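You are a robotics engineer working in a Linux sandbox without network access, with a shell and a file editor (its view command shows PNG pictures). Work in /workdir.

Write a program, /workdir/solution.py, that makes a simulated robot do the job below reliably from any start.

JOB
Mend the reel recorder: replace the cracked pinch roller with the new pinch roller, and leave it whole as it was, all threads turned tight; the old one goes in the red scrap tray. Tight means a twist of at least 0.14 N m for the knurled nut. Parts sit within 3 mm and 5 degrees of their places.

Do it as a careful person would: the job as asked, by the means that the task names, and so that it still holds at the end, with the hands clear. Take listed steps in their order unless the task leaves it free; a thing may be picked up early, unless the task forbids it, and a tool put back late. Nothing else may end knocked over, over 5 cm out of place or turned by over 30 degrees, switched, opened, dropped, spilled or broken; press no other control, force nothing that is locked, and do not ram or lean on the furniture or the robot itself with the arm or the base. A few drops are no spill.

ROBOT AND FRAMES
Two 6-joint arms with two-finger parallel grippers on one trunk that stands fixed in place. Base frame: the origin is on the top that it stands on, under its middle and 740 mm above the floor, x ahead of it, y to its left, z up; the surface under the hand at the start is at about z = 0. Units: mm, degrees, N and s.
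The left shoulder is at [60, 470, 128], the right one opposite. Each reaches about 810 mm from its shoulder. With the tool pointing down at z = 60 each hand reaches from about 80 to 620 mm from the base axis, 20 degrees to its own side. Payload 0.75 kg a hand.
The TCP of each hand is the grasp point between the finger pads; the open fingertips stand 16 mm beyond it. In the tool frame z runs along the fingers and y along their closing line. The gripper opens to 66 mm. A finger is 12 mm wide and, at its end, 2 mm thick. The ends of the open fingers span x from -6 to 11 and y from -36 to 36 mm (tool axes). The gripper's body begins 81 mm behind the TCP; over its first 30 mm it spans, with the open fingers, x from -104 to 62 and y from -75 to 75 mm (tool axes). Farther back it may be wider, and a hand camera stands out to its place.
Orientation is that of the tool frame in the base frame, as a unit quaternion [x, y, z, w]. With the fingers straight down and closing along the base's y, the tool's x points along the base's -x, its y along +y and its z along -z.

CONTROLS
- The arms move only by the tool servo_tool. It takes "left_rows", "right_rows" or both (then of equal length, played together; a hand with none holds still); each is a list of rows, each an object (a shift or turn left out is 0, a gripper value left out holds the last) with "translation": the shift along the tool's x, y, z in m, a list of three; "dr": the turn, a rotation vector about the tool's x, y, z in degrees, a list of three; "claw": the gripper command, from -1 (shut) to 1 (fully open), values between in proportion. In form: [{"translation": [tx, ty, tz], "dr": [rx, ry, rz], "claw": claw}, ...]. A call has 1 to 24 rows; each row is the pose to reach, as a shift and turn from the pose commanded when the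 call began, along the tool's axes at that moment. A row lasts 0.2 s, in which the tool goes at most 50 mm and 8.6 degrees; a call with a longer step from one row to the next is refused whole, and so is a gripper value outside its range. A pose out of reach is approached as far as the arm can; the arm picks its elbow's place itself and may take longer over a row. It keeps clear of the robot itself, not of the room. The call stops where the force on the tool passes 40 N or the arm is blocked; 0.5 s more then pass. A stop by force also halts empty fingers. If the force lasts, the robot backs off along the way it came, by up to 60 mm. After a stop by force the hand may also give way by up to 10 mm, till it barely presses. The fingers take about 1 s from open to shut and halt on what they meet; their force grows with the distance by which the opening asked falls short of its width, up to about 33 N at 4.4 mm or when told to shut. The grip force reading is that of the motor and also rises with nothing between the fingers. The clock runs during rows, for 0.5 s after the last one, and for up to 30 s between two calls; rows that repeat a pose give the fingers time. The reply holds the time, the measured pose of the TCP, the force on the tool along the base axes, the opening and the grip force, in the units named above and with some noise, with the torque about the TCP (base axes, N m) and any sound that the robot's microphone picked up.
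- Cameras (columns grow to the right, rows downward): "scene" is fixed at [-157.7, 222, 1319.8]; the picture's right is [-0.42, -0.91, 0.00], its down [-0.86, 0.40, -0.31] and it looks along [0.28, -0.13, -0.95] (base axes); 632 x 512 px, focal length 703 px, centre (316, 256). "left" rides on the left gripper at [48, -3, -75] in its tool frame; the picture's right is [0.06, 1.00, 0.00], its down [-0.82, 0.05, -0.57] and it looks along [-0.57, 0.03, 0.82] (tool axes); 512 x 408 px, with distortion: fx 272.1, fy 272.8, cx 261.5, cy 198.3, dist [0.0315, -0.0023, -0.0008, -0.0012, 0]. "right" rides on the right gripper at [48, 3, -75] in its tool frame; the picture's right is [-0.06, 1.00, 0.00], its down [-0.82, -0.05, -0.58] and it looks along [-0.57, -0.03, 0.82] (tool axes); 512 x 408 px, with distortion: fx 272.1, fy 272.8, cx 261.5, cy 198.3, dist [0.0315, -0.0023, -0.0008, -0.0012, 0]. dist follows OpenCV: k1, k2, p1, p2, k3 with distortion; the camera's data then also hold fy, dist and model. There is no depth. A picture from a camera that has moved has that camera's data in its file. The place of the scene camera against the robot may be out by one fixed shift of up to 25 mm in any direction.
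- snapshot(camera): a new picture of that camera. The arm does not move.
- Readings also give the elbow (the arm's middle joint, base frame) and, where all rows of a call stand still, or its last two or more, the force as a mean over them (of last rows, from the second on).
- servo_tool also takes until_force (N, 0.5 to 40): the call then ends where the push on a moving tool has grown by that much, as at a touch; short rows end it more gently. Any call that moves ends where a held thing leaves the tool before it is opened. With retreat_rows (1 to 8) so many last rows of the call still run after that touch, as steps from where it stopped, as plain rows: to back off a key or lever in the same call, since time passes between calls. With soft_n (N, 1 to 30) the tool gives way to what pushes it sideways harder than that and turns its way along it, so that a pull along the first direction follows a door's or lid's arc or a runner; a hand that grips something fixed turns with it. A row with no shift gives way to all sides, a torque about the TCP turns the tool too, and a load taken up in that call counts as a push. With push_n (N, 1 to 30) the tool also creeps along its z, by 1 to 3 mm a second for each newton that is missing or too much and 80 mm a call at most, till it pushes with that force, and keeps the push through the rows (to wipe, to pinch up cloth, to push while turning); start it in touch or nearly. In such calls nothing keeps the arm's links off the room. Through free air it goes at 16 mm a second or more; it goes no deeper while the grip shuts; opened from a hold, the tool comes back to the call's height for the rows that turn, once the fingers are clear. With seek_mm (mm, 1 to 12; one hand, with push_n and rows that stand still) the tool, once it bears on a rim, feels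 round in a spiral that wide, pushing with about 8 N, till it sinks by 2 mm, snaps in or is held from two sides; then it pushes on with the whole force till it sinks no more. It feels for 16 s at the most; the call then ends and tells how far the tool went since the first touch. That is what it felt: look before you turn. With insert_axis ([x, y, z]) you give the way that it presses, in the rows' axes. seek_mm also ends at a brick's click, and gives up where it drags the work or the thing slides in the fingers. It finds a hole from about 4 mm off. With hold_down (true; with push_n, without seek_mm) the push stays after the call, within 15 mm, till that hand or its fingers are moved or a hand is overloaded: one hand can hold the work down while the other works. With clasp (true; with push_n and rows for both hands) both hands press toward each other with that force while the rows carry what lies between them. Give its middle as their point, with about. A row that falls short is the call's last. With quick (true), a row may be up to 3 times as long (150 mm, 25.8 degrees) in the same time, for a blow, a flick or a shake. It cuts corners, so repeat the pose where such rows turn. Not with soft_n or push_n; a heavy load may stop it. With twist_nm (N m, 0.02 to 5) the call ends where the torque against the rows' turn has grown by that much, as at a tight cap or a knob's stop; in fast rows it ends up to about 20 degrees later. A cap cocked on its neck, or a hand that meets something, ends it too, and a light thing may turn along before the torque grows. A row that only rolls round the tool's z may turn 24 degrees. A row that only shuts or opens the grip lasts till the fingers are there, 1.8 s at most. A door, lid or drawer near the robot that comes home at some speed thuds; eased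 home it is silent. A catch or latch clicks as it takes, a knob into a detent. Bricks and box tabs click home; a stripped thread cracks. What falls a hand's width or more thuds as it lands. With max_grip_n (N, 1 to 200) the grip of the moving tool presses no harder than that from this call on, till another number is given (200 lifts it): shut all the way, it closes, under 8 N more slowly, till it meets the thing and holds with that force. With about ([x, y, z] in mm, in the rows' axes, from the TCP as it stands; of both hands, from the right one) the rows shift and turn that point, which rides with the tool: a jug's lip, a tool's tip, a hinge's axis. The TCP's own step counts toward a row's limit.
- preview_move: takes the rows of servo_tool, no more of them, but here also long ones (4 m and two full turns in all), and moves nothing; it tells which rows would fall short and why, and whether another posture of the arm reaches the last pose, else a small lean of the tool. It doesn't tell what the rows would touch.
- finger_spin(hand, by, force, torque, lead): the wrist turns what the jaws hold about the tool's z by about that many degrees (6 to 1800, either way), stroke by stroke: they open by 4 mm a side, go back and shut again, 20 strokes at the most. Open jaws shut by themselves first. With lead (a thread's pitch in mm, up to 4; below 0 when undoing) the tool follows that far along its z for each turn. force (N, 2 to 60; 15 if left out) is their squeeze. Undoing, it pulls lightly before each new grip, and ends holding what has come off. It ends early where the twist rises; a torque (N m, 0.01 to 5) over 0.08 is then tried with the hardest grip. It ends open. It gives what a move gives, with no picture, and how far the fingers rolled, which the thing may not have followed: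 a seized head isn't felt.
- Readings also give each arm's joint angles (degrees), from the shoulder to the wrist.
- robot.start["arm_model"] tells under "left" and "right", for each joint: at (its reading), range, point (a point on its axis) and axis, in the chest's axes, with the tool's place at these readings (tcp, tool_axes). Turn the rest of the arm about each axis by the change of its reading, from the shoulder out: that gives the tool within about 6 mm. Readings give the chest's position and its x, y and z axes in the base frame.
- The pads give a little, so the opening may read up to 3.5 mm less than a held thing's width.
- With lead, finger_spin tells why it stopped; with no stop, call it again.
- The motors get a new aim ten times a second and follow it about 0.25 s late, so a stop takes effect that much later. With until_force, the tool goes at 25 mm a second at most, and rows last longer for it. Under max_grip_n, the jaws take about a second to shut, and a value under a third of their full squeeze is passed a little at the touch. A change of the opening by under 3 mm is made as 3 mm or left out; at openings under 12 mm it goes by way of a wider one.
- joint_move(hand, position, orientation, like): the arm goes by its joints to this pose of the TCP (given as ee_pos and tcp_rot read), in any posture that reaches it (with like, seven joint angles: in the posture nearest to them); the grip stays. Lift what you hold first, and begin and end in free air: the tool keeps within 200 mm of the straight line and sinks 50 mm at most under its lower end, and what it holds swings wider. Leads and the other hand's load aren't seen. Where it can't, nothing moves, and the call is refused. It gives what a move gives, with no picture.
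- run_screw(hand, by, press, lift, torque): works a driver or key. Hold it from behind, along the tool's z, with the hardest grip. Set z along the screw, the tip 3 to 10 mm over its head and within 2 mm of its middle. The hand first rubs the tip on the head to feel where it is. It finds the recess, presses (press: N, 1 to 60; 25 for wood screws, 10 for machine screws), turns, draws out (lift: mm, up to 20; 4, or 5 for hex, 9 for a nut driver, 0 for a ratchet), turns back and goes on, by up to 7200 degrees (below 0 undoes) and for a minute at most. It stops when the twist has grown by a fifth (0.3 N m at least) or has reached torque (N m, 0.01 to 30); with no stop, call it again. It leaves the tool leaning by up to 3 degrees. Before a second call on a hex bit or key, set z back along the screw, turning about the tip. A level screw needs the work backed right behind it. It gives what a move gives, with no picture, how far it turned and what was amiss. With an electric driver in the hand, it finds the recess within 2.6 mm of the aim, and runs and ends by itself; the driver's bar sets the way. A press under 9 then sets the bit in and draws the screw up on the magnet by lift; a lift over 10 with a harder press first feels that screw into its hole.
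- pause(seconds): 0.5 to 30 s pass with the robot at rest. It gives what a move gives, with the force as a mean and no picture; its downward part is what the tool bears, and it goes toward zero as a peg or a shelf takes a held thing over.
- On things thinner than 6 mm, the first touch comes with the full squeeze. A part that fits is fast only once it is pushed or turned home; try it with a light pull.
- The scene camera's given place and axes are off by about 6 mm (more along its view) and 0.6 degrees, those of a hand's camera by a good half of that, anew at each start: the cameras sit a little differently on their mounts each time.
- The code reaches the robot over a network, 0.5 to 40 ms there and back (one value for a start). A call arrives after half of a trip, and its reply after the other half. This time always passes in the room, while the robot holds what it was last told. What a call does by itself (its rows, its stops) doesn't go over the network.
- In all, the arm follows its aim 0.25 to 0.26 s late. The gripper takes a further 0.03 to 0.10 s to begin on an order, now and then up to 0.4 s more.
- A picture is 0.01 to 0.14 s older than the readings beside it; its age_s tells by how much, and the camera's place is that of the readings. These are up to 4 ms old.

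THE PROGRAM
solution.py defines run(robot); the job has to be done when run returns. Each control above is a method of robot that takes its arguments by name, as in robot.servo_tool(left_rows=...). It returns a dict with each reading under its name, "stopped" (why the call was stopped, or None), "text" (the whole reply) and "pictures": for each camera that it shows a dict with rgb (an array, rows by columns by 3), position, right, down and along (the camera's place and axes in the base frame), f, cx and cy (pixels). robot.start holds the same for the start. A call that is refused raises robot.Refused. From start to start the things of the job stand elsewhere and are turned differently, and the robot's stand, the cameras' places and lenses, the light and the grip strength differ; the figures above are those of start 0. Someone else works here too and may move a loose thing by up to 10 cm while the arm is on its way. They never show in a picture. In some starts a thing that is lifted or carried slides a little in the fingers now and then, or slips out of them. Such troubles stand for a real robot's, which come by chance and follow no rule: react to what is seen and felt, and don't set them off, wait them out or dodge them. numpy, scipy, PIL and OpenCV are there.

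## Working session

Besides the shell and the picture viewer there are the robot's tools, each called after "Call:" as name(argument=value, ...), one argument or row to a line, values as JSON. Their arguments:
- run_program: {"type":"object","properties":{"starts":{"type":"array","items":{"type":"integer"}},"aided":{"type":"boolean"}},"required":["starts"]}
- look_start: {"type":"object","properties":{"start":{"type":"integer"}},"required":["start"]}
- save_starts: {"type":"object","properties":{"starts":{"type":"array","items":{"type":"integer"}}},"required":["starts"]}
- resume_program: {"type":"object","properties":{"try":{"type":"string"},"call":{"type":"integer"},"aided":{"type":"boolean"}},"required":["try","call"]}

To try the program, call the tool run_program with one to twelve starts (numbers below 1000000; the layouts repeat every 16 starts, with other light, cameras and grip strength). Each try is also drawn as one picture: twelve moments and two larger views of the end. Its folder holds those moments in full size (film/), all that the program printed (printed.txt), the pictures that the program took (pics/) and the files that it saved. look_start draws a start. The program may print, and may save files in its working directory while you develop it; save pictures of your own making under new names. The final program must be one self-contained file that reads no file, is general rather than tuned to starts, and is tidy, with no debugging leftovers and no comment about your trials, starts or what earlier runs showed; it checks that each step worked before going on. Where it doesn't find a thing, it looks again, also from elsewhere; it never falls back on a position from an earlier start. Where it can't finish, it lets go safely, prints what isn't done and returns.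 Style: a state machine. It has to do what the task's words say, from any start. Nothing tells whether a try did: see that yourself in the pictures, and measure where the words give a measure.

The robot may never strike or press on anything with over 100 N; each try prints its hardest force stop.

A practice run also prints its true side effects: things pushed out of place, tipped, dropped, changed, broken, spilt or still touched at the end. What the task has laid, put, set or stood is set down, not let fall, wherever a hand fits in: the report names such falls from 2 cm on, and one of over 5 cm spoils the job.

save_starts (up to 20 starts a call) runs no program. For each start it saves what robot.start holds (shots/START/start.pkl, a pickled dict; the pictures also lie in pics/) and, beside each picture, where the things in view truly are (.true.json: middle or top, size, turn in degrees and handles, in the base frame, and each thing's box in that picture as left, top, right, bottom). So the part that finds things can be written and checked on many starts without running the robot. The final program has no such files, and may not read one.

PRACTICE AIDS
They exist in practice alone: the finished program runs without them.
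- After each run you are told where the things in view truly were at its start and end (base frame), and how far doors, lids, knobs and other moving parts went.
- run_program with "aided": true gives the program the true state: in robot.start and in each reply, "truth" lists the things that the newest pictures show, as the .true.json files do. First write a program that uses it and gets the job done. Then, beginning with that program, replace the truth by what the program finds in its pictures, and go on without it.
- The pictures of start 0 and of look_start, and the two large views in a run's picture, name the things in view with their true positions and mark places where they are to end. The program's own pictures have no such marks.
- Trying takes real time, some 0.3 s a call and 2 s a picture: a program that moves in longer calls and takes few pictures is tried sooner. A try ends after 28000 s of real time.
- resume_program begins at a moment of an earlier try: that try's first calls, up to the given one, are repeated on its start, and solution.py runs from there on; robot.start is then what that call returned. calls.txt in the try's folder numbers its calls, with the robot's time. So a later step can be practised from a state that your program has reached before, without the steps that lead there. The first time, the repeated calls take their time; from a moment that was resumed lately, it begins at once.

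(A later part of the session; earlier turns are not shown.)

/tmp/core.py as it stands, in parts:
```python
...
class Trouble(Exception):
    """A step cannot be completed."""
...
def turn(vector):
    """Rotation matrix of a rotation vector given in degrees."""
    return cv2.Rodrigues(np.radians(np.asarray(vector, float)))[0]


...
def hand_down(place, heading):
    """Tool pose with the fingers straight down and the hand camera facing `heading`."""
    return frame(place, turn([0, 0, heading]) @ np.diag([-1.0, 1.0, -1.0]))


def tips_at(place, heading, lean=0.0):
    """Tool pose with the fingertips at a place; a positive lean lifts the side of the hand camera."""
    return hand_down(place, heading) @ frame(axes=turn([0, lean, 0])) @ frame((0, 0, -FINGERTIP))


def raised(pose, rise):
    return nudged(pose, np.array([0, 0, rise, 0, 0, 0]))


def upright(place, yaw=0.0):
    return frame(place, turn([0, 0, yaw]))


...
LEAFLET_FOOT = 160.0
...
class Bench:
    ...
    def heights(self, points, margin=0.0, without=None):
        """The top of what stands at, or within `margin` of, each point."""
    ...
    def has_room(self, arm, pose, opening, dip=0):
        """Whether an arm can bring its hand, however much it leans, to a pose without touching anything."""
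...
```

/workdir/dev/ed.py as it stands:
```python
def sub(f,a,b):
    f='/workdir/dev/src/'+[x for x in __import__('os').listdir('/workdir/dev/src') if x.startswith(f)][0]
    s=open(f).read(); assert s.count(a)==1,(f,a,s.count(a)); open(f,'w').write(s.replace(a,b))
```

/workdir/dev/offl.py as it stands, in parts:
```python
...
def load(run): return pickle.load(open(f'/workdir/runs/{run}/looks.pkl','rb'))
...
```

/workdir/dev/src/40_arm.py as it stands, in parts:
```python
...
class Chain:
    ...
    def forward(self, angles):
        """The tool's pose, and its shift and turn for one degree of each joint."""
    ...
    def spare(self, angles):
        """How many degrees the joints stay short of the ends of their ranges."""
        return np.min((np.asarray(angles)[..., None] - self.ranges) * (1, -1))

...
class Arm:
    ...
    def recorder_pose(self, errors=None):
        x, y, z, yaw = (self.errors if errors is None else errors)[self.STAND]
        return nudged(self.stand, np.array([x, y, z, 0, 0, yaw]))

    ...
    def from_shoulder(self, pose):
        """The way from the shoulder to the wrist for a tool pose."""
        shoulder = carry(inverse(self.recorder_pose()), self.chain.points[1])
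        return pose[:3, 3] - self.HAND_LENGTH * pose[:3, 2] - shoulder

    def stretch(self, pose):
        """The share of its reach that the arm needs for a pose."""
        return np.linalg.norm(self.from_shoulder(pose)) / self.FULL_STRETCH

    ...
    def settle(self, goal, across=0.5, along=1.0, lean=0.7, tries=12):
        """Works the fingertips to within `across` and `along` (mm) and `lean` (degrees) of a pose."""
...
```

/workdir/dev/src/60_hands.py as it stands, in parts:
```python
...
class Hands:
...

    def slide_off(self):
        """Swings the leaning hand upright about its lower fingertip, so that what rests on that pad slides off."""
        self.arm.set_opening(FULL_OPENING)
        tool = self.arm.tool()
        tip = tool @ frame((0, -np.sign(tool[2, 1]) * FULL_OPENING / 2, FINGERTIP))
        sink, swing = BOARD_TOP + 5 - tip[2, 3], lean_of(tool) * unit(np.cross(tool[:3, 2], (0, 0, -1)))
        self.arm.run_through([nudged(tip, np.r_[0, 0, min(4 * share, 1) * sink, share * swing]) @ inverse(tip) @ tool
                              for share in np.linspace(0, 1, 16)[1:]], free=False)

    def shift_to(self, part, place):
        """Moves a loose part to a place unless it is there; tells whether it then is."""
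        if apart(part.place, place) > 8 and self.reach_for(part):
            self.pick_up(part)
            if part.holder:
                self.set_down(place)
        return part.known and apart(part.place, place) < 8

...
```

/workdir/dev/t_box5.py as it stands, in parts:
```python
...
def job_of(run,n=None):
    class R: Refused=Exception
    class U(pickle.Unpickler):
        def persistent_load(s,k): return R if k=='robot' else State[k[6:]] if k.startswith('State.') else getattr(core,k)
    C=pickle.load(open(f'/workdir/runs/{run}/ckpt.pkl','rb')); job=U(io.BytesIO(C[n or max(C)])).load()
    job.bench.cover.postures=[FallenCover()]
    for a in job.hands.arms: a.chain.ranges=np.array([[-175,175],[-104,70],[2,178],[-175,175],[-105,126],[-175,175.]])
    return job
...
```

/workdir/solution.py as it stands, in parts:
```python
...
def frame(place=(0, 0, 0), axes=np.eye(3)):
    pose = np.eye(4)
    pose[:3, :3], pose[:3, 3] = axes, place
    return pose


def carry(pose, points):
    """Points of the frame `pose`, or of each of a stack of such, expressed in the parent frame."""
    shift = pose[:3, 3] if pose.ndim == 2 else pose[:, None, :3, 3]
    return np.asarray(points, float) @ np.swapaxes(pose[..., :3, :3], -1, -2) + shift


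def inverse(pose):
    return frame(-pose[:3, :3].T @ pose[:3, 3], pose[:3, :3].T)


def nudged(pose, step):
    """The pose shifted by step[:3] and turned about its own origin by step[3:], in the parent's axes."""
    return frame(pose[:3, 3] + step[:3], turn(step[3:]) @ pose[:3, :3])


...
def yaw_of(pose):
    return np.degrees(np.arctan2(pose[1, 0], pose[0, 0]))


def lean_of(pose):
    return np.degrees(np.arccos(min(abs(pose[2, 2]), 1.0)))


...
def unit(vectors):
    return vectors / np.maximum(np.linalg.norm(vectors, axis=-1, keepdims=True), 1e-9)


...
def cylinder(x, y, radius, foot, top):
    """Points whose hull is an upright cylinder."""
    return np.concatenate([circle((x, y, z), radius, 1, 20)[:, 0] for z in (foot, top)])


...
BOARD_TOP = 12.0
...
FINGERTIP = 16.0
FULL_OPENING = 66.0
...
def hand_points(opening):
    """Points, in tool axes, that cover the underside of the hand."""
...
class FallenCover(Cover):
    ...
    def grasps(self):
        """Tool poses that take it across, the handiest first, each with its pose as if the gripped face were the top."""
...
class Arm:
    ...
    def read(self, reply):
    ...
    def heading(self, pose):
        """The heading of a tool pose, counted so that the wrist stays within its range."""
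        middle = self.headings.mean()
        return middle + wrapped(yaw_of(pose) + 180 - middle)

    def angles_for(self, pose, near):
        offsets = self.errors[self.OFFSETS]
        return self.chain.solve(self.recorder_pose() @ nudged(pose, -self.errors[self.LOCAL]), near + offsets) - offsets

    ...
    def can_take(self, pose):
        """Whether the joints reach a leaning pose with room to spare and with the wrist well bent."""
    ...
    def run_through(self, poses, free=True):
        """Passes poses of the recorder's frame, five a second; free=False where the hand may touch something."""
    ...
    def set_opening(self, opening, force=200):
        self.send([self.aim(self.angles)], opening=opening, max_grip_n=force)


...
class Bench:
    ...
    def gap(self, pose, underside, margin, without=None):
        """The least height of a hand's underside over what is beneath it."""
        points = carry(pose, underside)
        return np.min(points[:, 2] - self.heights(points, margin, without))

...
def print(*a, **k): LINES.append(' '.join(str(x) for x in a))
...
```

```bash
cd /workdir && cp dev/final_042.py solution.py; for s in 1 2 6 9; do echo "== $s"; grep -E "DROP|box|plan|release|Trouble|SEARCH|grip|find head co ok" runs/048_start$s/log.txt | cut -c1-210 | tail -n +2 | tail -22; done
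```

```text
== 1
  #69 box True at [186.8  27.   70.3] ang [31.2 89.6 13.5] true (array([187.,  26.,  71.]), 90, 91.0)
  #71 box True at [186.6  27.   69.7] ang [98.2 89.6 79.5] true (array([187.,  26.,  71.]), 90, 91.0)
  #71 plan r roll -0.0>1.0 grasp lean 45 head -18 goal [210.  40.  58.] lean 45 dir -0 cpu 0
  #79 grip head co open 8.7 force 0.1 held [ 58.9   0.  103.5]
Trouble the fingers did not get hold of the head cover
  #79 release lean 42.1 low 11.8 q [  9.9 -47.1 160.7  44.8  53.3  96.7]
  #89 box False at [214.2  15.8  91.4] ang [-158.    89.7 -177.3] true (array([186.,  27.,  71.]), 90, 26.0)
  #91 box True at [185.6  28.7  69.2] ang [-176.    89.8  165.4] true (array([186.,  27.,  71.]), 90, 26.0)
  #94 box True at [185.9  28.9  69.5] ang [125.2  89.3 105.6] true (array([186.,  27.,  71.]), 90, 26.0)
  #96 box True at [186.1  28.5  70.1] ang [10.6 89.9 -8.7] true (array([186.,  27.,  71.]), 90, 26.0)
  #96 plan r roll 0.0>1.0 grasp lean 45 head -19 goal [210.  40.  58.] lean 45 dir -0 cpu 0
  #117 grip head co open 0.0 force 25.8 held [ 53.2   0.  103.2]
Trouble the fingers did not get hold of the head cover
  #117 release lean 42.6 low 12.3 q [ 11.8 -46.6 160.2  45.1  52.2  98.2]
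  #127 box False at [211.1  14.8  93.1] ang [-111.9   89.4 -131.1] true (array([186.,  27.,  71.]), 90, 26.0)
  #129 box True at [185.7  29.1  68.7] ang [178.1 -89.4 -15.1] true (array([186.,  27.,  71.]), 90, 26.0)
  #132 box True at [186.   29.   69.6] ang [-101.2  -89.3  -98.2] true (array([186.,  27.,  71.]), 90, 26.0)
  #134 box True at [185.9  28.7  69.7] ang [-162.   -89.8  -37.7] true (array([186.,  27.,  71.]), 90, 26.0)
  #134 plan r roll -0.0>1.0 grasp lean 45 head -20 goal [210.  40.  58.] lean 45 dir -0 cpu 0
  #155 grip head co open 0.0 force 25.6 held [ 64.9   0.  104.8]
Trouble the fingers did not get hold of the head cover
  #155 release lean 41.3 low 11.5 q [  9.7 -47.8 160.9  43.3  54.2  99.3]
== 2
  #64 box True at [60.9 -3.3 95.1] ang [19.3  0.  -8.3] true (array([60.1, -4. , 95. ]), 17, -8.0)
  #64 plan r roll 0.9>1.0 grasp lean 19 head 172 goal [210.  40.  58.] lean 0 dir 180 cpu 0
  #69 grip head co open 44.2 force 33.2 held [-0.4 -0.  47.7]
  #76 release lean 0.3 low 12.4 q [ 50.7  -1.1 125.7  -1.4  57.  -34.1]
  #93 grip head co open 44.0 force 32.6 held [-1.2 -0.  27.4]
DROP #102 head cover from [116.7  28.1 101.2]
  #111 box False at [209.7  41.   35. ] ang [ 0.   0.  -0.1] true (array([270.7,  21.7,  43. ]), 122, 179.0)
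  #113 box False at [209.7  41.   35. ] ang [ 0.   0.  -0.1] true (array([270.7,  21.7,  43. ]), 122, 179.0)
  #115 box False at [209.7  41.   35. ] ang [ 0.   0.  -0.1] true (array([270.7,  21.7,  43. ]), 122, 179.0)
  #117 box False at [209.7  41.   35. ] ang [ 0.   0.  -0.1] true (array([270.7,  21.7,  43. ]), 122, 179.0)
  #119 box True at [270.6  22.8  40.4] ang [-117.4    1.4    0.4] true (array([270.7,  21.7,  43. ]), 122, 179.0)
  #122 box True at [270.3  22.1  41.6] ang [-118.6    1.7    0.4] true (array([270.7,  21.7,  43. ]), 122, 179.0)
  #124 box True at [270.   21.8  42.3] ang [-118.5    1.8   -0.2] true (array([270.7,  21.7,  43. ]), 122, 179.0)
Trouble the fingers cannot get at the head cover
  #132 box True at [270.1  22.7  41.2] ang [-118.4    1.9    0.4] true (array([270.7,  21.7,  43. ]), 122, 179.0)
  #135 box True at [269.9  23.3  39.9] ang [-118.     2.1    0.5] true (array([270.7,  21.7,  43. ]), 122, 179.0)
  #137 box True at [270.   21.9  41.3] ang [-119.2    0.5   -0.8] true (array([270.7,  21.7,  43. ]), 122, 179.0)
Trouble the fingers cannot get at the head cover
  #145 box True at [270.1  23.3  40.5] ang [-117.2    1.7    0.4] true (array([270.7,  21.7,  43. ]), 122, 179.0)
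  #148 box True at [270.1  23.2  40.8] ang [-117.8    1.9    0.5] true (array([270.7,  21.7,  43. ]), 122, 179.0)
  #150 box True at [270.   21.6  41.7] ang [-119.8    0.3   -0.6] true (array([270.7,  21.7,  43. ]), 122, 179.0)
Trouble the fingers cannot get at the head cover
== 6
  #61 box True at [34.4  5.5 99.7] ang [-88.    0.2  -7.2] true (array([ 34.5,   6.3, 101. ]), 90, -7.0)
  #61 plan r roll 0.0>-0.0 grasp lean 2 head 173 goal [210.  40.  58.] lean 0 dir -180 cpu 0
  #65 grip head co open 44.5 force 32.1 held [-0.  -0.  46.5]
  #72 release lean 0.2 low 11.6 q [ 52.   -6.7 132.9   0.2  54.7 -30.7]
  #83 box True at [210.   38.6  32.5] ang [-90.1  -1.4  -0.6] true (array([210.7,  40. ,  35. ]), 90, 0.0)
  #86 box True at [209.5  38.8  31.9] ang [-89.3   0.5  -0.4] true (array([210.7,  40. ,  35. ]), 90, 0.0)
  #88 box True at [209.4  38.6  32.9] ang [-87.6   1.6  -0.2] true (array([210.7,  40. ,  35. ]), 90, 0.0)
  #88 plan r roll 0.0>0.9 grasp lean 3 head -0 goal [209.9  80.   54.9] lean 60 dir -1 cpu 0
  #93 grip head co open 44.5 force 33.1 held [ 0.6 -0.  47. ]
  #100 release lean 60.3 low 15.7 q [  9.9  -0.5 155.6  92.1  55.9 -60.4]
  #112 box True at [172.9  81.1  32.8] ang [81.4 -0.5 90.4] true (array([171.6,  79.4,  35. ]), 90, 90.0)
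  #115 box True at [171.8  81.2  32.8] ang [-92.7  -2.1  91.6] true (array([171.6,  79.4,  35. ]), 90, 90.0)
  #117 box True at [171.2  81.   33.2] ang [-91.5  -0.4  90.6] true (array([171.6,  79.4,  35. ]), 90, 90.0)
Trouble the fingers cannot get at the head cover
  #124 box True at [171.3  81.2  32.7] ang [86.3 -2.9 90.5] true (array([171.6,  79.4,  35. ]), 90, 90.0)
  #127 box True at [171.2  81.3  33.3] ang [-91.9  -1.4  90.8] true (array([171.6,  79.4,  35. ]), 90, 90.0)
  #129 box True at [171.1  81.3  33.2] ang [-91.4  -0.9  90.7] true (array([171.6,  79.4,  35. ]), 90, 90.0)
Trouble the fingers cannot get at the head cover
  #136 box True at [171.2  81.4  31.8] ang [86.  -1.8 90.3] true (array([171.6,  79.4,  35. ]), 90, 90.0)
  #139 box True at [171.2  81.4  33.7] ang [-92.2  -1.1  90.8] true (array([171.6,  79.4,  35. ]), 90, 90.0)
  #141 box True at [171.3  81.5  33.2] ang [-92.   -0.9  90.8] true (array([171.6,  79.4,  35. ]), 90, 90.0)
Trouble the fingers cannot get at the head cover
== 9
  #60 box True at [ 42.6  10.6 102.7] ang [-85.1  -2.9 -20.7] true (array([ 43.3,  11. , 103. ]), 84, -21.0)
  #60 plan r roll 0.1>0.0 grasp lean 5 head 159 goal [210.  40.  58.] lean 1 dir 0 cpu 0
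  #64 grip head co open 45.2 force 33.2 held [-0.2  0.  46.4]
  #70 release lean 1.3 low 12.0 q [ 60.2  -0.3 125.1   0.4  51.5 -24.3]
  #81 box True at [210.6  39.8  33.8] ang [-91.   -0.2  -0.8] true (array([210.7,  39.8,  35. ]), 90, 0.0)
  #84 box True at [210.2  40.1  32.9] ang [-90.9   1.5  -0.1] true (array([210.7,  39.8,  35. ]), 90, 0.0)
  #86 box True at [210.1  39.4  34.3] ang [-91.1   0.8  -0.6] true (array([210.7,  39.8,  35. ]), 90, 0.0)
  #86 plan r roll -0.0>0.9 grasp lean 1 head -1 goal [209.9  80.   54.9] lean 60 dir -0 cpu 0
  #92 grip head co open 45.2 force 33.3 held [-0.5  0.  45.7]
  #99 release lean 60.2 low 13.5 q [ 27.6   2.7 151.6 104.8  47.2 -59.7]
  #111 box True at [156.3  84.   32.1] ang [-91.3  -2.8  89.6] true (array([155.5,  84.1,  35. ]), 90, 89.0)
  #114 box True at [156.3  83.9  32.2] ang [178.6  -1.9  89.7] true (array([155.5,  84.1,  35. ]), 90, 89.0)
  #116 box True at [156.2  83.9  32. ] ang [178.8  -1.6  89.6] true (array([155.5,  84.1,  35. ]), 90, 89.0)
Trouble the fingers cannot get at the head cover
  #123 box True at [156.4  83.8  31.5] ang [-90.6  -2.9  89.7] true (array([155.5,  84.1,  35. ]), 90, 89.0)
  #126 box True at [156.3  83.6  32.7] ang [-90.1  -2.9  89.9] true (array([155.5,  84.1,  35. ]), 90, 89.0)
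  #128 box True at [156.3  83.7  32.6] ang [-90.5  -2.   89.6] true (array([155.5,  84.1,  35. ]), 90, 89.0)
Trouble the fingers cannot get at the head cover
  #135 box True at [156.4  83.6  31.8] ang [-90.8  -2.5  89.7] true (array([155.5,  84.1,  35. ]), 90, 89.0)
  #138 box True at [156.7  83.8  32. ] ang [178.5  -2.6  89.9] true (array([155.5,  84.1,  35. ]), 90, 89.0)
  #140 box True at [156.3  83.7  32.2] ang [179.7  -1.9  89.7] true (array([155.5,  84.1,  35. ]), 90, 89.0)
Trouble the fingers cannot get at the head cover
```

```bash
cd /workdir; sed -n 98,104p runs/048_start6/calls.txt | cut -c1-200
cat > /tmp/x10.py <<'EOF'
import numpy as np
from scipy.spatial.transform import Rotation
def run(robot):
    R = Rotation.from_quat(robot.start["right_tcp_rot"]).as_matrix()
    side = -np.sign(R[2, 1])
    sense = max((-1, 1), key=lambda s: -(R @ Rotation.from_rotvec([s * .1, 0, 0]).as_matrix())[2, 2])
    def show(r):
        r = robot.snapshot(camera="right")
        Q = Rotation.from_quat(r["right_tcp_rot"]).as_matrix()
        t = [t for t in r["truth"] if t["name"] == "head cover"]
        print("tip", (np.array(r["right_ee_pos"]) + Q @ [0, 33 * side, 16]).round(), "lean %.0f" % np.degrees(np.arccos(-Q[2, 2])), t and (t[0]["centre"], t[0].get("tilt"), t[0].get("foot_top_z")))
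        return Q
    show(0)
    robot.servo_tool(right_rows=[{"claw": 1.0}]); Q = show(0)
    if SINK:
        robot.servo_tool(right_rows=[{"translation": (Q.T @ [0, 0, -SINK / 1000]).tolist()}]); show(0)
    for k in range(4):
        r = robot.servo_tool(right_rows=[{"dr": [float(sense * 5 * (j + 1)), 0, 0]} for j in range(3)], about=[0, float(33 * side), PIVOT]); show(r)
    r = robot.servo_tool(right_rows=[{"translation": [0, 0, -0.01 * (j + 1)]} for j in range(7)]); show(r)
EOF
(cat /tmp/x10.py; echo "SINK, PIVOT = 0, 0") > solution.py
```

```text
98 188.9 s snapshot
99 190.2 s servo_tool
100 191.5 s servo_tool
101 192.4 s servo_tool
102 194.4 s servo_tool
103 196.1 s servo_tool
104 200.1 s servo_tool
```

Call:
resume_program(
  try="048_start6",
  call=100,
  aided=true,
)

```text
start 6: the program crashed; ended at 192 s after 1 calls; force stops 0; side effects: tr cover is still touched; picture: runs/049_start6/film.png
truly, at the start (base frame, mm): reel recorder middle [206.0, -46.0, 58.0], turned -97.0 degrees; new pinch roller middle [171.0, 149.0, 19.0], turned -96.0 degrees; head cover middle [164.0, -42.0, 90.0], turned -97.0 degrees; red scrap tray top [140.0, -260.0, 16.0], turned -96.0 degrees; recorder project board middle [224.0, -48.0, 6.0], turned -96.0 degrees; red scrap tray middle [140.0, -260.0, 22.0], turned -96.0 degrees; recorder leaflet middle [598.0, 48.0, 133.0], turned -90.0 degrees
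truly, at the end (base frame, mm): reel recorder middle [206.0, -46.0, 58.0], turned -97.0 degrees; new pinch roller middle [171.0, 149.0, 19.0], turned -96.0 degrees; knurled nut middle [158.0, -65.0, 101.0], turned -97.0 degrees; head cover middle [263.0, -247.0, 44.0], turned -7.0 degrees; red scrap tray top [140.0, -260.0, 16.0], turned -96.0 degrees; red scrap tray middle [140.0, -260.0, 22.0], turned -96.0 degrees; recorder project board middle [224.0, -48.0, 6.0], turned -96.0 degrees; orange t-shirt middle [470.0, 494.0, 39.0], its own corners (two of the hem, then the upper outer ends) [[465.0, 413.0, 6.0], [447.0, 489.0, 5.0], [568.0, 510.0, 5.0], [397.0, 433.0, 7.0]], the middle of its top edge [523.0, 586.0, 6.0], 17% lying open; wash tub middle [480.0, 485.0, 43.0], turned -90.0 degrees
Traceback (most recent call last):
  File "solution.py", line 13, in run
    show(0)
    ~~~~^^^
  File "solution.py", line 9, in show
    Q = Rotation.from_quat(r["right_tcp_rot"]).as_matrix()
                           ~^^^^^^^^^^^^^^^^^
KeyError: 'right_tcp_rot'
```

```bash
cd /workdir && python3 - <<'EOF'
s=open('/tmp/x10.py').read()
s=s.replace('''        r = robot.snapshot(camera="right")
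''','''        p = robot.snapshot(camera="right")
''').replace('for t in r["truth"]','for t in p["truth"]').replace('''    show(0)
    robot.servo_tool(right_rows=[{"claw": 1.0}]); Q = show(0)''','''    show(robot.start)
    Q = show(robot.servo_tool(right_rows=[{"claw": 1.0}]))''').replace('''robot.servo_tool(right_rows=[{"translation": (Q.T @ [0, 0, -SINK / 1000]).tolist()}]); show(0)''','''show(robot.servo_tool(right_rows=[{"translation": (Q.T @ [0, 0, -SINK / 1000]).tolist()}]))''')
open('/tmp/x10.py','w').write(s)
EOF
(cat /tmp/x10.py; echo "SINK, PIVOT = 0, 0") > solution.py
```

```text
(no output)
```

Call:
resume_program(
  try="048_start6",
  call=100,
  aided=true,
)

```text
start 6: the program ran to its end; ended at 201 s after 13 calls; force stops 0; side effects: none; picture: runs/050_start6/film.png
truly, at the start (base frame, mm): reel recorder middle [206.0, -46.0, 58.0], turned -97.0 degrees; new pinch roller middle [171.0, 149.0, 19.0], turned -96.0 degrees; head cover middle [164.0, -42.0, 90.0], turned -97.0 degrees; red scrap tray top [140.0, -260.0, 16.0], turned -96.0 degrees; recorder project board middle [224.0, -48.0, 6.0], turned -96.0 degrees; red scrap tray middle [140.0, -260.0, 22.0], turned -96.0 degrees; recorder leaflet middle [598.0, 48.0, 133.0], turned -90.0 degrees
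truly, at the end (base frame, mm): reel recorder middle [206.0, -46.0, 58.0], turned -97.0 degrees; new pinch roller middle [171.0, 149.0, 19.0], turned -96.0 degrees; knurled nut middle [158.0, -65.0, 101.0], turned -96.0 degrees; head cover middle [261.0, -258.0, 36.0], turned -7.0 degrees; red scrap tray top [140.0, -260.0, 16.0], turned -96.0 degrees; red scrap tray middle [140.0, -260.0, 22.0], turned -96.0 degrees; recorder project board middle [224.0, -48.0, 6.0], turned -96.0 degrees; orange t-shirt middle [470.0, 494.0, 39.0], its own corners (two of the hem, then the upper outer ends) [[465.0, 413.0, 6.0], [447.0, 489.0, 5.0], [568.0, 510.0, 5.0], [397.0, 433.0, 7.0]], the middle of its top edge [523.0, 586.0, 6.0], 17% lying open; wash tub middle [480.0, 485.0, 43.0], turned -90.0 degrees; recorder leaflet middle [598.0, 48.0, 133.0], turned -90.0 degrees
tip [ 263. -269.   21.] lean 60 ([263.0, -247.0, 44.0], 33, [12.0, 76.0])
tip [ 263. -269.   21.] lean 60 ([262.0, -255.0, 42.0], 19, [12.0, 71.0])
tip [ 258. -269.   14.] lean 46 ([262.0, -255.0, 41.0], 17, [12.0, 70.0])
tip [ 257. -271.   13.] lean 31 ([262.0, -251.0, 42.0], 22, [12.0, 72.0])
tip [ 258. -276.   12.] lean 16 ([262.0, -250.0, 42.0], 22, [12.0, 72.0])
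tip [ 258. -277.   12.] lean 2 ([263.0, -247.0, 42.0], 21, [12.0, 72.0])
tip [ 256. -286.   68.] lean 2 ([261.0, -258.0, 36.0], 0, [12.0, 59.0])
```

```bash
cd /workdir && cp dev/final_042.py solution.py; sed -n '/#71 plan/,/#79 release/p' runs/048_start1/log.txt | cut -c1-260 | head -14; cd dev; python3 - <<'EOF'
from ed import sub
src = open('src/60_hands.py').read()
a = src.index('    def slide_off'); b = src.index('    def shift_to')
src = src[:a] + '''    def slide_off(self):
        """Swings the leaning hand upright about its lower pad, so that what rests on that pad slides off."""
        self.arm.set_opening(FULL_OPENING)
        tool = self.arm.tool()
        pad = tool @ frame((0, -np.sign(tool[2, 1]) * FULL_OPENING / 2, 0))
        swing = lean_of(tool) * unit(np.cross(tool[:3, 2], (0, 0, -1)))
        step = np.r_[0, 0, BOARD_TOP + FINGERTIP + 2 - pad[2, 3], swing]
        self.arm.run_through([nudged(pad, share * step) @ inverse(pad) @ tool for share in np.linspace(0, 1, 16)[1:]],
                             free=False)

''' + src[b:]
open('src/60_hands.py', 'w').write(src)
EOF
cat > t_box6.py <<'EOF'
from t_box5 import *
job=job_of('048_start2'); b=job.bench; f=b.cover.postures[0]; arm=job.hands.arms[0]
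f.pose=frame((270,21.9,41.3),Rotation.from_euler('xyz',[-119,0.5,-0.8],degrees=True).as_matrix())@inverse(f.MIDDLE)
print('tray',b.tray.pose[:3,3],yaw_of(b.tray.pose))
for pose,face in f.grasps()[:40:4]:
    roll = np.eye(6)[5] * (arm.heading(arm.tool()) - arm.heading(pose))
    try: q=arm.angles_for(pose,arm.angles+roll).round()
    except Trouble: q=None
    wrist = carry(pose, np.concatenate([cylinder(0, 0, 60, -z, -z - 60) for z in (110, 200)]))
    print(pose[:3,3].round(),'lean %.0f head %.0f'%(lean_of(pose),arm.heading(pose)),pose[:3,2],'gap %.1f'%b.gap(pose,hand_points(66),2,b.cover),q,arm.can_take(pose),wrist[:,1].max().round())
EOF
python3 t_box6.py
```

```text
  #71 plan r roll -0.0>1.0 grasp lean 45 head -18 goal [210.  40.  58.] lean 45 dir -0 cpu 0
  #73 look r n=20 share=0.77 ok=False d=[-0.2  0.1  0.1 -0.1  0.1 -0. ]
  #74 TEXT ["right hand out of reach, approached as far as the arm can: row 2 (row 2: the arm would meet the robot's body; short by 4.0 mm and 0.0 degrees)"]
  #75 TEXT ["right hand out of reach, approached as far as the arm can: row 2 (row 2: the arm would meet the robot's body; short by 6.0 mm and 1.0 degrees)"]
  #78 settle r (1.5, 2.0, 2.0) tries 4 ok=False miss [-34.5  12.  -17.5   0.2   2.9   0.9] stretch 0.27
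  #79 grip head co open 8.7 force 0.1 held [ 58.9   0.  103.5]
Trouble the fingers did not get hold of the head cover
  #79 release lean 42.1 low 11.8 q [  9.9 -47.1 160.7  44.8  53.3  96.7]
tray [222. -41.   0.] 0.0
[270.  33.  62.] lean 29 head -1 [-0.01 -0.48 -0.87] gap 19.1 [ 31.   6. 122.  15.  80. 120.] True 212.0
[270.  33.  62.] lean 29 head -1 [-0.01 -0.48 -0.87] gap 19.1 [ 31.   6. 122.  15.  80. 120.] True 212.0
[290.  33.  62.] lean 29 head -1 [-0.01 -0.48 -0.87] gap 18.9 [ 28.   4. 124.  13.  80. 117.] True 212.0
[290.  33.  62.] lean 29 head -1 [-0.01 -0.48 -0.87] gap 18.9 [ 28.   4. 124.  13.  79. 117.] True 212.0
[290.  33.  62.] lean 29 head -1 [-0.01 -0.48 -0.87] gap 18.9 [ 28.   4. 124.  13.  80. 117.] True 212.0
[290.  33.  62.] lean 29 head -1 [-0.   -0.48 -0.87] gap 18.9 [ 28.   4. 124.  13.  80. 118.] True 212.0
```

```bash
cd /workdir && python3 - <<'EOF'
import json,glob,numpy as np
for f in sorted(glob.glob('shots/*/pics/*scene.true.json')+glob.glob('shots/*/*scene.true.json'))[:16]:
    T=json.load(open(f)); T=T if isinstance(T,list) else T.get('things',T)
    d={t['name']:t for t in T if 'centre' in t}
    if 'recorder leaflet' in d:
        l,r=d['recorder leaflet'],d['reel recorder']; a=np.radians(r['yaw']); v=np.subtract(l['centre'],r['centre'])
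        print(f.split('/')[1], round(v[0]*np.cos(a)+v[1]*np.sin(a)), round(-v[0]*np.sin(a)+v[1]*np.cos(a)), round(l['yaw']-r['yaw']), l['size'], l.get('tilt'), l.get('foot_top_z'))
EOF
```

```text
0 -142 329 8 [420.0, 193.0, 265.0] 0 [0.0, 265.0]
1 -173 348 -11 [420.0, 193.0, 265.0] 0 [0.0, 265.0]
10 52 334 -3 [420.0, 193.0, 265.0] 0 [0.0, 265.0]
11 -85 288 7 [420.0, 193.0, 265.0] 0 [0.0, 265.0]
12 108 316 -13 [420.0, 193.0, 265.0] 0 [0.0, 265.0]
13 54 384 9 [420.0, 193.0, 265.0] 0 [0.0, 265.0]
15 -18 301 -7 [420.0, 193.0, 265.0] 0 [0.0, 265.0]
2 -141 283 0 [420.0, 193.0, 265.0] 0 [0.0, 265.0]
3 115 300 -12 [420.0, 193.0, 265.0] 0 [0.0, 265.0]
4 -186 289 1 [420.0, 193.0, 265.0] 0 [0.0, 265.0]
5 -57 365 -3 [420.0, 193.0, 265.0] 0 [0.0, 265.0]
6 -141 378 7 [420.0, 193.0, 265.0] 0 [0.0, 265.0]
7 -81 343 -13 [420.0, 193.0, 265.0] 0 [0.0, 265.0]
8 90 332 -18 [420.0, 193.0, 265.0] 0 [0.0, 265.0]
9 -33 367 3 [420.0, 193.0, 265.0] 0 [0.0, 265.0]
```

View /workdir/start0/pics/000_scene.png

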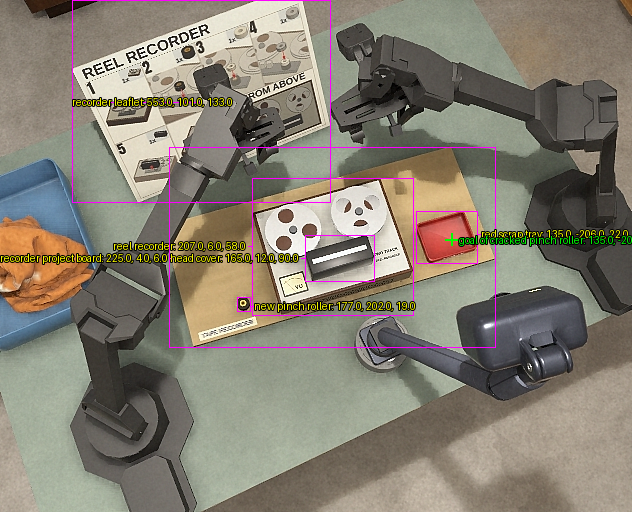

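```bash
cd /workdir/dev; python3 - <<'EOF'
from ed import sub
sub('50', "np.all((wrist[:, 1] < LEAFLET_FOOT) & (np.abs(wrist[:, 0]) < 470))", "np.all((wrist[:, 1] < LEAFLET_FOOT + 0.4 * wrist[:, 2]) & (np.abs(wrist[:, 0]) < 470))")
sub('40', '''        """Whether the joints reach a leaning pose with room to spare and with the wrist well bent."""''', '''        """Whether the joints reach a leaning pose with room to spare, the wrist well bent and clear of the shoulder."""''')
sub('40', "        return self.stretch(pose) < 1 and self.chain.spare(angles) > 6 and angles[4] > 25\n",
"        return (self.stretch(pose) < 1 and np.hypot(*self.from_shoulder(pose)[:2]) > 165\n                and self.chain.spare(angles) > 6 and angles[4] > 25)\n")
sub('60', '''        arm.settle(grasp @ back, 2.0, 3.0, 2.0)
''', '''        if not arm.settle(grasp @ back, 2.0, 3.0, 2.0):
            raise Trouble(f"the fingers do not line up with the {fallen.name}")
''')
sub('20', "LEAFLET_FOOT = 160.0", "LEAFLET_FOOT = 160.0  # the leaflet stands no nearer than this, and leans away")
EOF
for d in ../runs/026_* ../runs/030_*; do echo -n "$(basename $d) "; grep -m1 -B3 "grip head co" $d/log.txt | grep -o "settle [lr]" | tail -1; done | tr '\n' ';'; timeout 500 python3 t_box5.py 2>&1 | awk '{print $1,$2,$4,$7,$9,$11,$12,$13,$15,$NF}' | grep -v "1.0>1.0"
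```

```text
026_start12 026_start18 026_start22 026_start23 026_start24 026_start25 026_start26 026_start27 026_start28 026_start29 026_start30 026_start31 030_start32 030_start33 030_start34 030_start35 030_start36 030_start37 030_start38 030_start39 030_start40 030_start41 030_start42 030_start43 1 r -0.0>-0.0 1 167 [210. 40. 58.] 0 0.1s
1 r 0.0>0.9 1 167 [210. 80. 55.] 60 0.1s
1 r -1.0>-0.5 1 167 [210. 80. 55.] 60 0.1s
2 r -0.1>0.9 9 176 [210. 80. 55.] 60 0.1s
2 r -1.0>-0.5 9 176 [210. 80. 55.] 60 0.1s
2 r 0.1>0.0 9 176 [210. 40. 58.] 4 0.1s
5 r 0.1>0.9 5 -5 [210. 80. 55.] 60 0.1s
5 r -0.1>0.9 5 175 [210. 80. 55.] 60 0.1s
5 r -1.0>-0.5 5 -5 [210. 80. 55.] 60 0.1s
6 r 0.0>0.0 1 173 [230. 40. 58.] 1 0.1s
6 r -0.0>0.0 1 173 [230. 40. 58.] 1 0.7s
6 r -1.0>-1.0 1 173 [230. 40. 58.] 1 0.7s
8 r -0.2>0.9 14 161 [210. 60. 55.] 60 0.1s
8 r -1.0>-0.5 14 161 [210. 60. 55.] 60 0.1s
8 r 0.2>0.0 14 161 [230. 40. 58.] 0 0.1s
9 r -0.0>0.0 1 174 [210. 40. 58.] 0 0.1s
9 r 0.0>0.9 1 174 [210. 80. 55.] 60 0.1s
9 r -1.0>-0.5 1 174 [210. 80. 55.] 60 0.1s
11 r 0.8>1.0 23 -20 [210. 60. 58.] 19 0.1s
11 r 0.2>0.9 23 160 [210. 80. 55.] 62 0.1s
11 r -0.8>-0.5 23 -20 [210. 80. 55.] 62 0.1s
11 r -0.2>0.9 23 -20 [210. 80. 55.] 62 0.1s
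```

```bash
cd /workdir/dev; cat > t_box6.py <<'EOF'
from t_box5 import *
job=job_of('048_start6'); arm=job.hands.arms[0]; c=arm.chain
print(c.points[:2])
for q in ([9.9,-0.5,155.6,92.1,55.9,-60.4],[27.6,2.7,151.6,104.8,47.2,-59.7],[9.9,-47.1,160.7,44.8,53.3,96.7]):
    p=c.forward(np.array(q))[0]; w=p[:3,3]-199.7*p[:3,2]; print((w-c.points[1]).round(), np.hypot(*(w-c.points[1])[:2]).round(),(w-c.points[0]).round(), p[:3,3].round())
EOF
python3 t_box6.py; grep -c . ../runs/030_start32/log.txt; for d in ../runs/030_* ../runs/026_*; do echo -n "$(basename $d | cut -c10-):"; python3 - $d <<'EOF'
import pickle,sys,os
f=sys.argv[1]+'/looks.pkl'
print(next((l['side'][0] for l in pickle.load(open(f,'rb')) if l['parts']['head cover']['held'] is not None),'?') if os.path.exists(f) else '-',end=' ')
EOF
done
```

```text
[[  60.01 -470.01   80.  ]
 [  60.01 -470.01  128.  ]]
[181.  32.  28.] 183.0 [181.  32.  76.] [ 264. -267.   57.]
[181.  95.  27.] 204.0 [181.  95.  75.] [ 257. -207.   49.]
[ 94.  17. 128.] 96.0 [ 94.  17. 176.] [ 198. -331.  104.]
133
32:r 33:r 34:r 35:r 36:r 37:r 38:r 39:r 40:r 41:r 42:r 43:r 12:l 18:r 22:r 23:r 24:r 25:r 26:r 27:r 28:l 29:r 30:r 31:r 
```

```bash
cd /workdir/dev; cat > t_box6.py <<'EOF'
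from t_box5 import *
for run in ('043_start6','048_start6'):
  job=job_of(run); arm=job.hands.arms[0]; b=job.bench; f=b.cover.postures[0]
  arm.angles=arm.angles_for(tips_at((150*arm.sign,-10,170),arm.headings.mean()),arm.angles)
  print(run, b.tray.pose[:3,3], b.board[:3,3], arm.recorder_pose()[:3,3])
  for x,y in ((190,80),(210,60),(210,80),(190,60)):
    goal=frame((x,y,55),turn([0,60,0]))@hand_down((0,0,0),90)
    room = carry(upright((x,y,0),90), f.room * (1.05, 2.2, 0))
    print(x,y,np.hypot(*arm.from_shoulder(goal)[:2]).round(),arm.can_take(goal),arm.can_take(raised(goal,60)),b.has_room(arm,goal,55,6),np.unique(b.heights(room,6,b.cover)))
EOF
python3 t_box6.py
```

```text
043_start6 [220. -41.   0.] [0. 0. 0.] [202.81 -45.92   1.33]
190 80 190.0 True True True [12.]
210 60 164.0 False False False [12. 32.]
210 80 183.0 True True True [12.]
190 60 172.0 True True True [12. 32.]
048_start6 [220. -41.   0.] [0. 0. 0.] [202.96 -45.7    0.86]
190 80 190.0 True True True [12.]
210 60 165.0 False False False [12. 32.]
210 80 183.0 True True True [12.]
190 60 172.0 True True True [12. 32.]
```

```bash
cd /workdir/dev; sed -i 's/np.hypot(\*self.from_shoulder(pose)\[:2\]) > 165/np.hypot(*self.from_shoulder(pose)[:2]) > 150/' src/40_arm.py; ./build.sh hooks.py x6.py
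```

```text
(no output)
```

Call:
run_program(
  starts=[1,2,6,9,12,28],
  aided=true,
)

```text
start 1: the program ran to its end; ended at 446 s after 250 calls; force stops 0; side effects: none; picture: runs/051_start1/film.png
truly, at the start (base frame, mm): reel recorder middle [204.0, -60.0, 58.0], turned -90.0 degrees; new pinch roller middle [148.0, 130.0, 19.0], turned -90.0 degrees; head cover middle [161.0, -60.0, 90.0], turned -90.0 degrees; red scrap tray top [161.0, -280.0, 16.0], turned -90.0 degrees; orange t-shirt middle [470.0, 494.0, 39.0], its own corners (two of the hem, then the upper outer ends) [[465.0, 413.0, 6.0], [447.0, 489.0, 5.0], [568.0, 510.0, 5.0], [397.0, 433.0, 7.0]], the middle of its top edge [523.0, 586.0, 6.0], 17% lying open; wash tub middle [480.0, 485.0, 43.0], turned -90.0 degrees; red scrap tray middle [161.0, -280.0, 22.0], turned -90.0 degrees; recorder leaflet middle [552.0, 113.0, 133.0], turned -101.0 degrees
truly, at the end (base frame, mm): reel recorder middle [204.0, -60.0, 58.0], turned -90.0 degrees; new pinch roller middle [148.0, 130.0, 19.0], turned -90.0 degrees; head cover middle [161.0, -60.0, 90.0], turned 90.0 degrees; red scrap tray top [160.0, -280.0, 16.0], turned -90.0 degrees; recorder project board middle [222.0, -60.0, 6.0], turned -90.0 degrees; red scrap tray middle [160.0, -280.0, 22.0], turned -90.0 degrees; orange t-shirt middle [470.0, 494.0, 39.0], its own corners (two of the hem, then the upper outer ends) [[465.0, 413.0, 6.0], [447.0, 489.0, 5.0], [568.0, 510.0, 5.0], [397.0, 433.0, 7.0]], the middle of its top edge [523.0, 586.0, 6.0], 17% lying open; wash tub middle [480.0, 485.0, 43.0], turned -90.0 degrees; recorder leaflet middle [552.0, 113.0, 133.0], turned -101.0 degrees
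drop 0 #53-97 82s rolls ['0.0>0.9'] troubles 0 held True
drop 1 #107-153 88s rolls ['0.1>0.9'] troubles 0 held True
drop 2 #164-234 152s rolls ['-0.0>-0.0', '-0.0>0.9'] troubles 0 held True
home

start 2: the program ran to its end; ended at 481 s after 258 calls; force stops 0; side effects: none; picture: runs/051_start2/film.png
truly, at the start (base frame, mm): reel recorder middle [210.0, -28.0, 58.0], turned -91.0 degrees; new pinch roller middle [157.0, 163.0, 19.0], turned -91.0 degrees; head cover middle [167.0, -27.0, 90.0], turned -91.0 degrees; red scrap tray top [164.0, -247.0, 16.0], turned -91.0 degrees; recorder leaflet middle [495.0, 108.0, 133.0], turned -91.0 degrees; red scrap tray middle [164.0, -247.0, 22.0], turned -91.0 degrees; recorder project board middle [228.0, -28.0, 6.0], turned -91.0 degrees
truly, at the end (base frame, mm): reel recorder middle [210.0, -28.0, 58.0], turned -91.0 degrees; new pinch roller middle [157.0, 163.0, 19.0], turned -91.0 degrees; head cover middle [167.0, -27.0, 90.0], turned 89.0 degrees; red scrap tray top [164.0, -247.0, 16.0], turned -91.0 degrees; recorder project board middle [228.0, -28.0, 6.0], turned -91.0 degrees; red scrap tray middle [164.0, -247.0, 22.0], turned -91.0 degrees; orange t-shirt middle [420.0, 544.0, 39.0], its own corners (two of the hem, then the upper outer ends) [[416.0, 463.0, 6.0], [397.0, 539.0, 5.0], [518.0, 560.0, 5.0], [347.0, 483.0, 7.0]], the middle of its top edge [473.0, 636.0, 6.0], 17% lying open; wash tub middle [430.0, 535.0, 43.0], turned -90.0 degrees; recorder leaflet middle [495.0, 108.0, 133.0], turned -91.0 degrees
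drop 0 #52-93 76s rolls ['1.0>1.0'] troubles 0 held True
drop 1 #103-183 192s rolls ['0.1>0.9', '0.0>0.9'] troubles 0 held True
drop 2 #194-238 88s rolls ['0.9>1.0'] troubles 0 held True
home

start 6: the program ran to its end; ended at 521 s after 287 calls; force stops 0; side effects: none; picture: runs/051_start6/film.png
truly, at the start (base frame, mm): reel recorder middle [206.0, -46.0, 58.0], turned -97.0 degrees; new pinch roller middle [171.0, 149.0, 19.0], turned -96.0 degrees; head cover middle [164.0, -42.0, 90.0], turned -97.0 degrees; red scrap tray top [140.0, -260.0, 16.0], turned -96.0 degrees; recorder project board middle [224.0, -48.0, 6.0], turned -96.0 degrees; red scrap tray middle [140.0, -260.0, 22.0], turned -96.0 degrees; recorder leaflet middle [598.0, 48.0, 133.0], turned -90.0 degrees
truly, at the end (base frame, mm): reel recorder middle [206.0, -46.0, 58.0], turned -96.0 degrees; new pinch roller middle [171.0, 149.0, 19.0], turned -96.0 degrees; head cover middle [164.0, -41.0, 90.0], turned 84.0 degrees; red scrap tray top [138.0, -260.0, 16.0], turned -97.0 degrees; recorder project board middle [224.0, -48.0, 6.0], turned -96.0 degrees; red scrap tray middle [138.0, -260.0, 22.0], turned -97.0 degrees; orange t-shirt middle [470.0, 494.0, 39.0], its own corners (two of the hem, then the upper outer ends) [[465.0, 413.0, 6.0], [447.0, 489.0, 5.0], [568.0, 510.0, 5.0], [397.0, 433.0, 7.0]], the middle of its top edge [523.0, 586.0, 6.0], 17% lying open; wash tub middle [480.0, 485.0, 43.0], turned -90.0 degrees; recorder leaflet middle [598.0, 48.0, 133.0], turned -90.0 degrees
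drop 0 #55-126 152s rolls ['0.0>-0.0', '0.0>0.9'] troubles 0 held True
drop 1 #137-213 161s rolls ['-0.1>0.9', '0.0>0.9'] troubles 0 held True
drop 2 #224-268 78s rolls ['0.9>1.0'] troubles 0 held True
home

start 9: the program ran to its end; ended at 454 s after 252 calls; force stops 0; side effects: none; picture: runs/051_start9/film.png
truly, at the start (base frame, mm): reel recorder middle [195.0, 11.0, 58.0], turned -94.0 degrees; new pinch roller middle [151.0, 204.0, 19.0], turned -94.0 degrees; head cover middle [152.0, 14.0, 90.0], turned -94.0 degrees; red scrap tray top [138.0, -206.0, 16.0], turned -94.0 degrees; recorder project board middle [213.0, 10.0, 6.0], turned -94.0 degrees; red scrap tray middle [138.0, -206.0, 22.0], turned -94.0 degrees; recorder leaflet middle [563.0, 18.0, 133.0], turned -91.0 degrees; orange t-shirt middle [470.0, 494.0, 39.0], its own corners (two of the hem, then the upper outer ends) [[465.0, 413.0, 6.0], [447.0, 489.0, 5.0], [568.0, 510.0, 5.0], [397.0, 433.0, 7.0]], the middle of its top edge [523.0, 586.0, 6.0], 17% lying open; wash tub middle [480.0, 485.0, 43.0], turned -90.0 degrees
truly, at the end (base frame, mm): reel recorder middle [195.0, 11.0, 58.0], turned -94.0 degrees; new pinch roller middle [151.0, 204.0, 19.0], turned -94.0 degrees; head cover middle [152.0, 14.0, 90.0], turned -94.0 degrees; red scrap tray top [138.0, -206.0, 16.0], turned -94.0 degrees; recorder project board middle [213.0, 10.0, 6.0], turned -94.0 degrees; red scrap tray middle [138.0, -206.0, 22.0], turned -94.0 degrees; orange t-shirt middle [470.0, 494.0, 39.0], its own corners (two of the hem, then the upper outer ends) [[465.0, 413.0, 6.0], [447.0, 489.0, 5.0], [568.0, 510.0, 5.0], [397.0, 433.0, 7.0]], the middle of its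 top edge [523.0, 586.0, 6.0], 17% lying open; wash tub middle [480.0, 485.0, 43.0], turned -90.0 degrees; recorder leaflet middle [563.0, 18.0, 133.0], turned -91.0 degrees
drop 0 #52-123 152s rolls ['0.0>0.0', '-0.0>0.9'] troubles 0 held True
drop 1 #132-174 77s rolls ['0.9>1.0'] troubles 0 held True
drop 2 #184-229 92s rolls ['0.8>1.0'] troubles 0 held True
home

start 12: the program ran to its end; ended at 462 s after 254 calls; force stops 0; side effects: none; picture: runs/051_start12/film.png
truly, at the start (base frame, mm): reel recorder middle [251.0, 72.0, 58.0], turned -76.0 degrees; new pinch roller middle [149.0, 242.0, 19.0], turned -76.0 degrees; head cover middle [209.0, 61.0, 90.0], turned -76.0 degrees; red scrap tray top [265.0, -152.0, 16.0], turned -76.0 degrees; red scrap tray middle [265.0, -152.0, 22.0], turned -76.0 degrees; recorder project board middle [268.0, 76.0, 6.0], turned -76.0 degrees; recorder leaflet middle [584.0, 44.0, 133.0], turned -89.0 degrees; orange t-shirt middle [470.0, 544.0, 39.0], its own corners (two of the hem, then the upper outer ends) [[465.0, 463.0, 6.0], [447.0, 539.0, 5.0], [568.0, 560.0, 5.0], [397.0, 483.0, 7.0]], the middle of its top edge [523.0, 636.0, 6.0], 17% lying open; wash tub middle [480.0, 535.0, 43.0], turned -90.0 degrees
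truly, at the end (base frame, mm): reel recorder middle [251.0, 72.0, 58.0], turned -76.0 degrees; new pinch roller middle [149.0, 242.0, 19.0], turned -76.0 degrees; head cover middle [209.0, 61.0, 90.0], turned 104.0 degrees; recorder project board middle [268.0, 76.0, 6.0], turned -76.0 degrees; red scrap tray middle [264.0, -152.0, 22.0], turned -76.0 degrees; orange t-shirt middle [470.0, 544.0, 39.0], its own corners (two of the hem, then the upper outer ends) [[465.0, 463.0, 6.0], [447.0, 539.0, 5.0], [568.0, 560.0, 5.0], [397.0, 483.0, 7.0]], the middle of its top edge [523.0, 636.0, 6.0], 17% lying open; wash tub middle [480.0, 535.0, 43.0], turned -90.0 degrees; recorder leaflet middle [584.0, 44.0, 133.0], turned -89.0 degrees
drop 0 #51-94 91s rolls ['0.0>0.9'] troubles 0 held True
drop 1 #103-117 18s rolls [] troubles 0 held True
drop 2 #128-236 231s rolls ['-0.1>0.9', '-0.1>0.9', '-0.1>0.9', '0.1>0.9'] troubles 2 held True
home
Trouble the fingers did not get hold of the head cover
Trouble the fingers did not get hold of the head cover

start 28: the program ran to its end; ended at 423 s after 236 calls; force stops 0; side effects: none; picture: runs/051_start28/film.png
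truly, at the start (base frame, mm): reel recorder middle [251.0, 72.0, 58.0], turned -76.0 degrees; new pinch roller middle [149.0, 242.0, 19.0], turned -76.0 degrees; head cover middle [209.0, 61.0, 90.0], turned -76.0 degrees; red scrap tray top [265.0, -152.0, 16.0], turned -76.0 degrees; red scrap tray middle [265.0, -152.0, 22.0], turned -76.0 degrees; recorder project board middle [269.0, 76.0, 6.0], turned -76.0 degrees; recorder leaflet middle [584.0, 44.0, 133.0], turned -89.0 degrees; orange t-shirt middle [470.0, 544.0, 39.0], its own corners (two of the hem, then the upper outer ends) [[466.0, 463.0, 6.0], [447.0, 539.0, 5.0], [568.0, 560.0, 5.0], [397.0, 483.0, 7.0]], the middle of its top edge [523.0, 636.0, 6.0], 17% lying open; wash tub middle [480.0, 535.0, 43.0], turned -90.0 degrees
truly, at the end (base frame, mm): reel recorder middle [251.0, 72.0, 58.0], turned -76.0 degrees; new pinch roller middle [149.0, 242.0, 19.0], turned -76.0 degrees; head cover middle [209.0, 61.0, 90.0], turned -76.0 degrees; recorder project board middle [268.0, 76.0, 6.0], turned -76.0 degrees; red scrap tray middle [265.0, -152.0, 22.0], turned -76.0 degrees; orange t-shirt middle [470.0, 544.0, 39.0], its own corners (two of the hem, then the upper outer ends) [[466.0, 463.0, 6.0], [447.0, 539.0, 5.0], [568.0, 560.0, 5.0], [397.0, 483.0, 7.0]], the middle of its top edge [523.0, 636.0, 6.0], 17% lying open; wash tub middle [480.0, 535.0, 43.0], turned -90.0 degrees; recorder leaflet middle [584.0, 44.0, 133.0], turned -89.0 degrees
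drop 0 #50-93 90s rolls ['0.8>1.0'] troubles 0 held True
drop 1 #105-152 94s rolls ['0.8>1.0'] troubles 0 held True
drop 2 #164-209 94s rolls ['0.0>0.9'] troubles 0 held True
home
```

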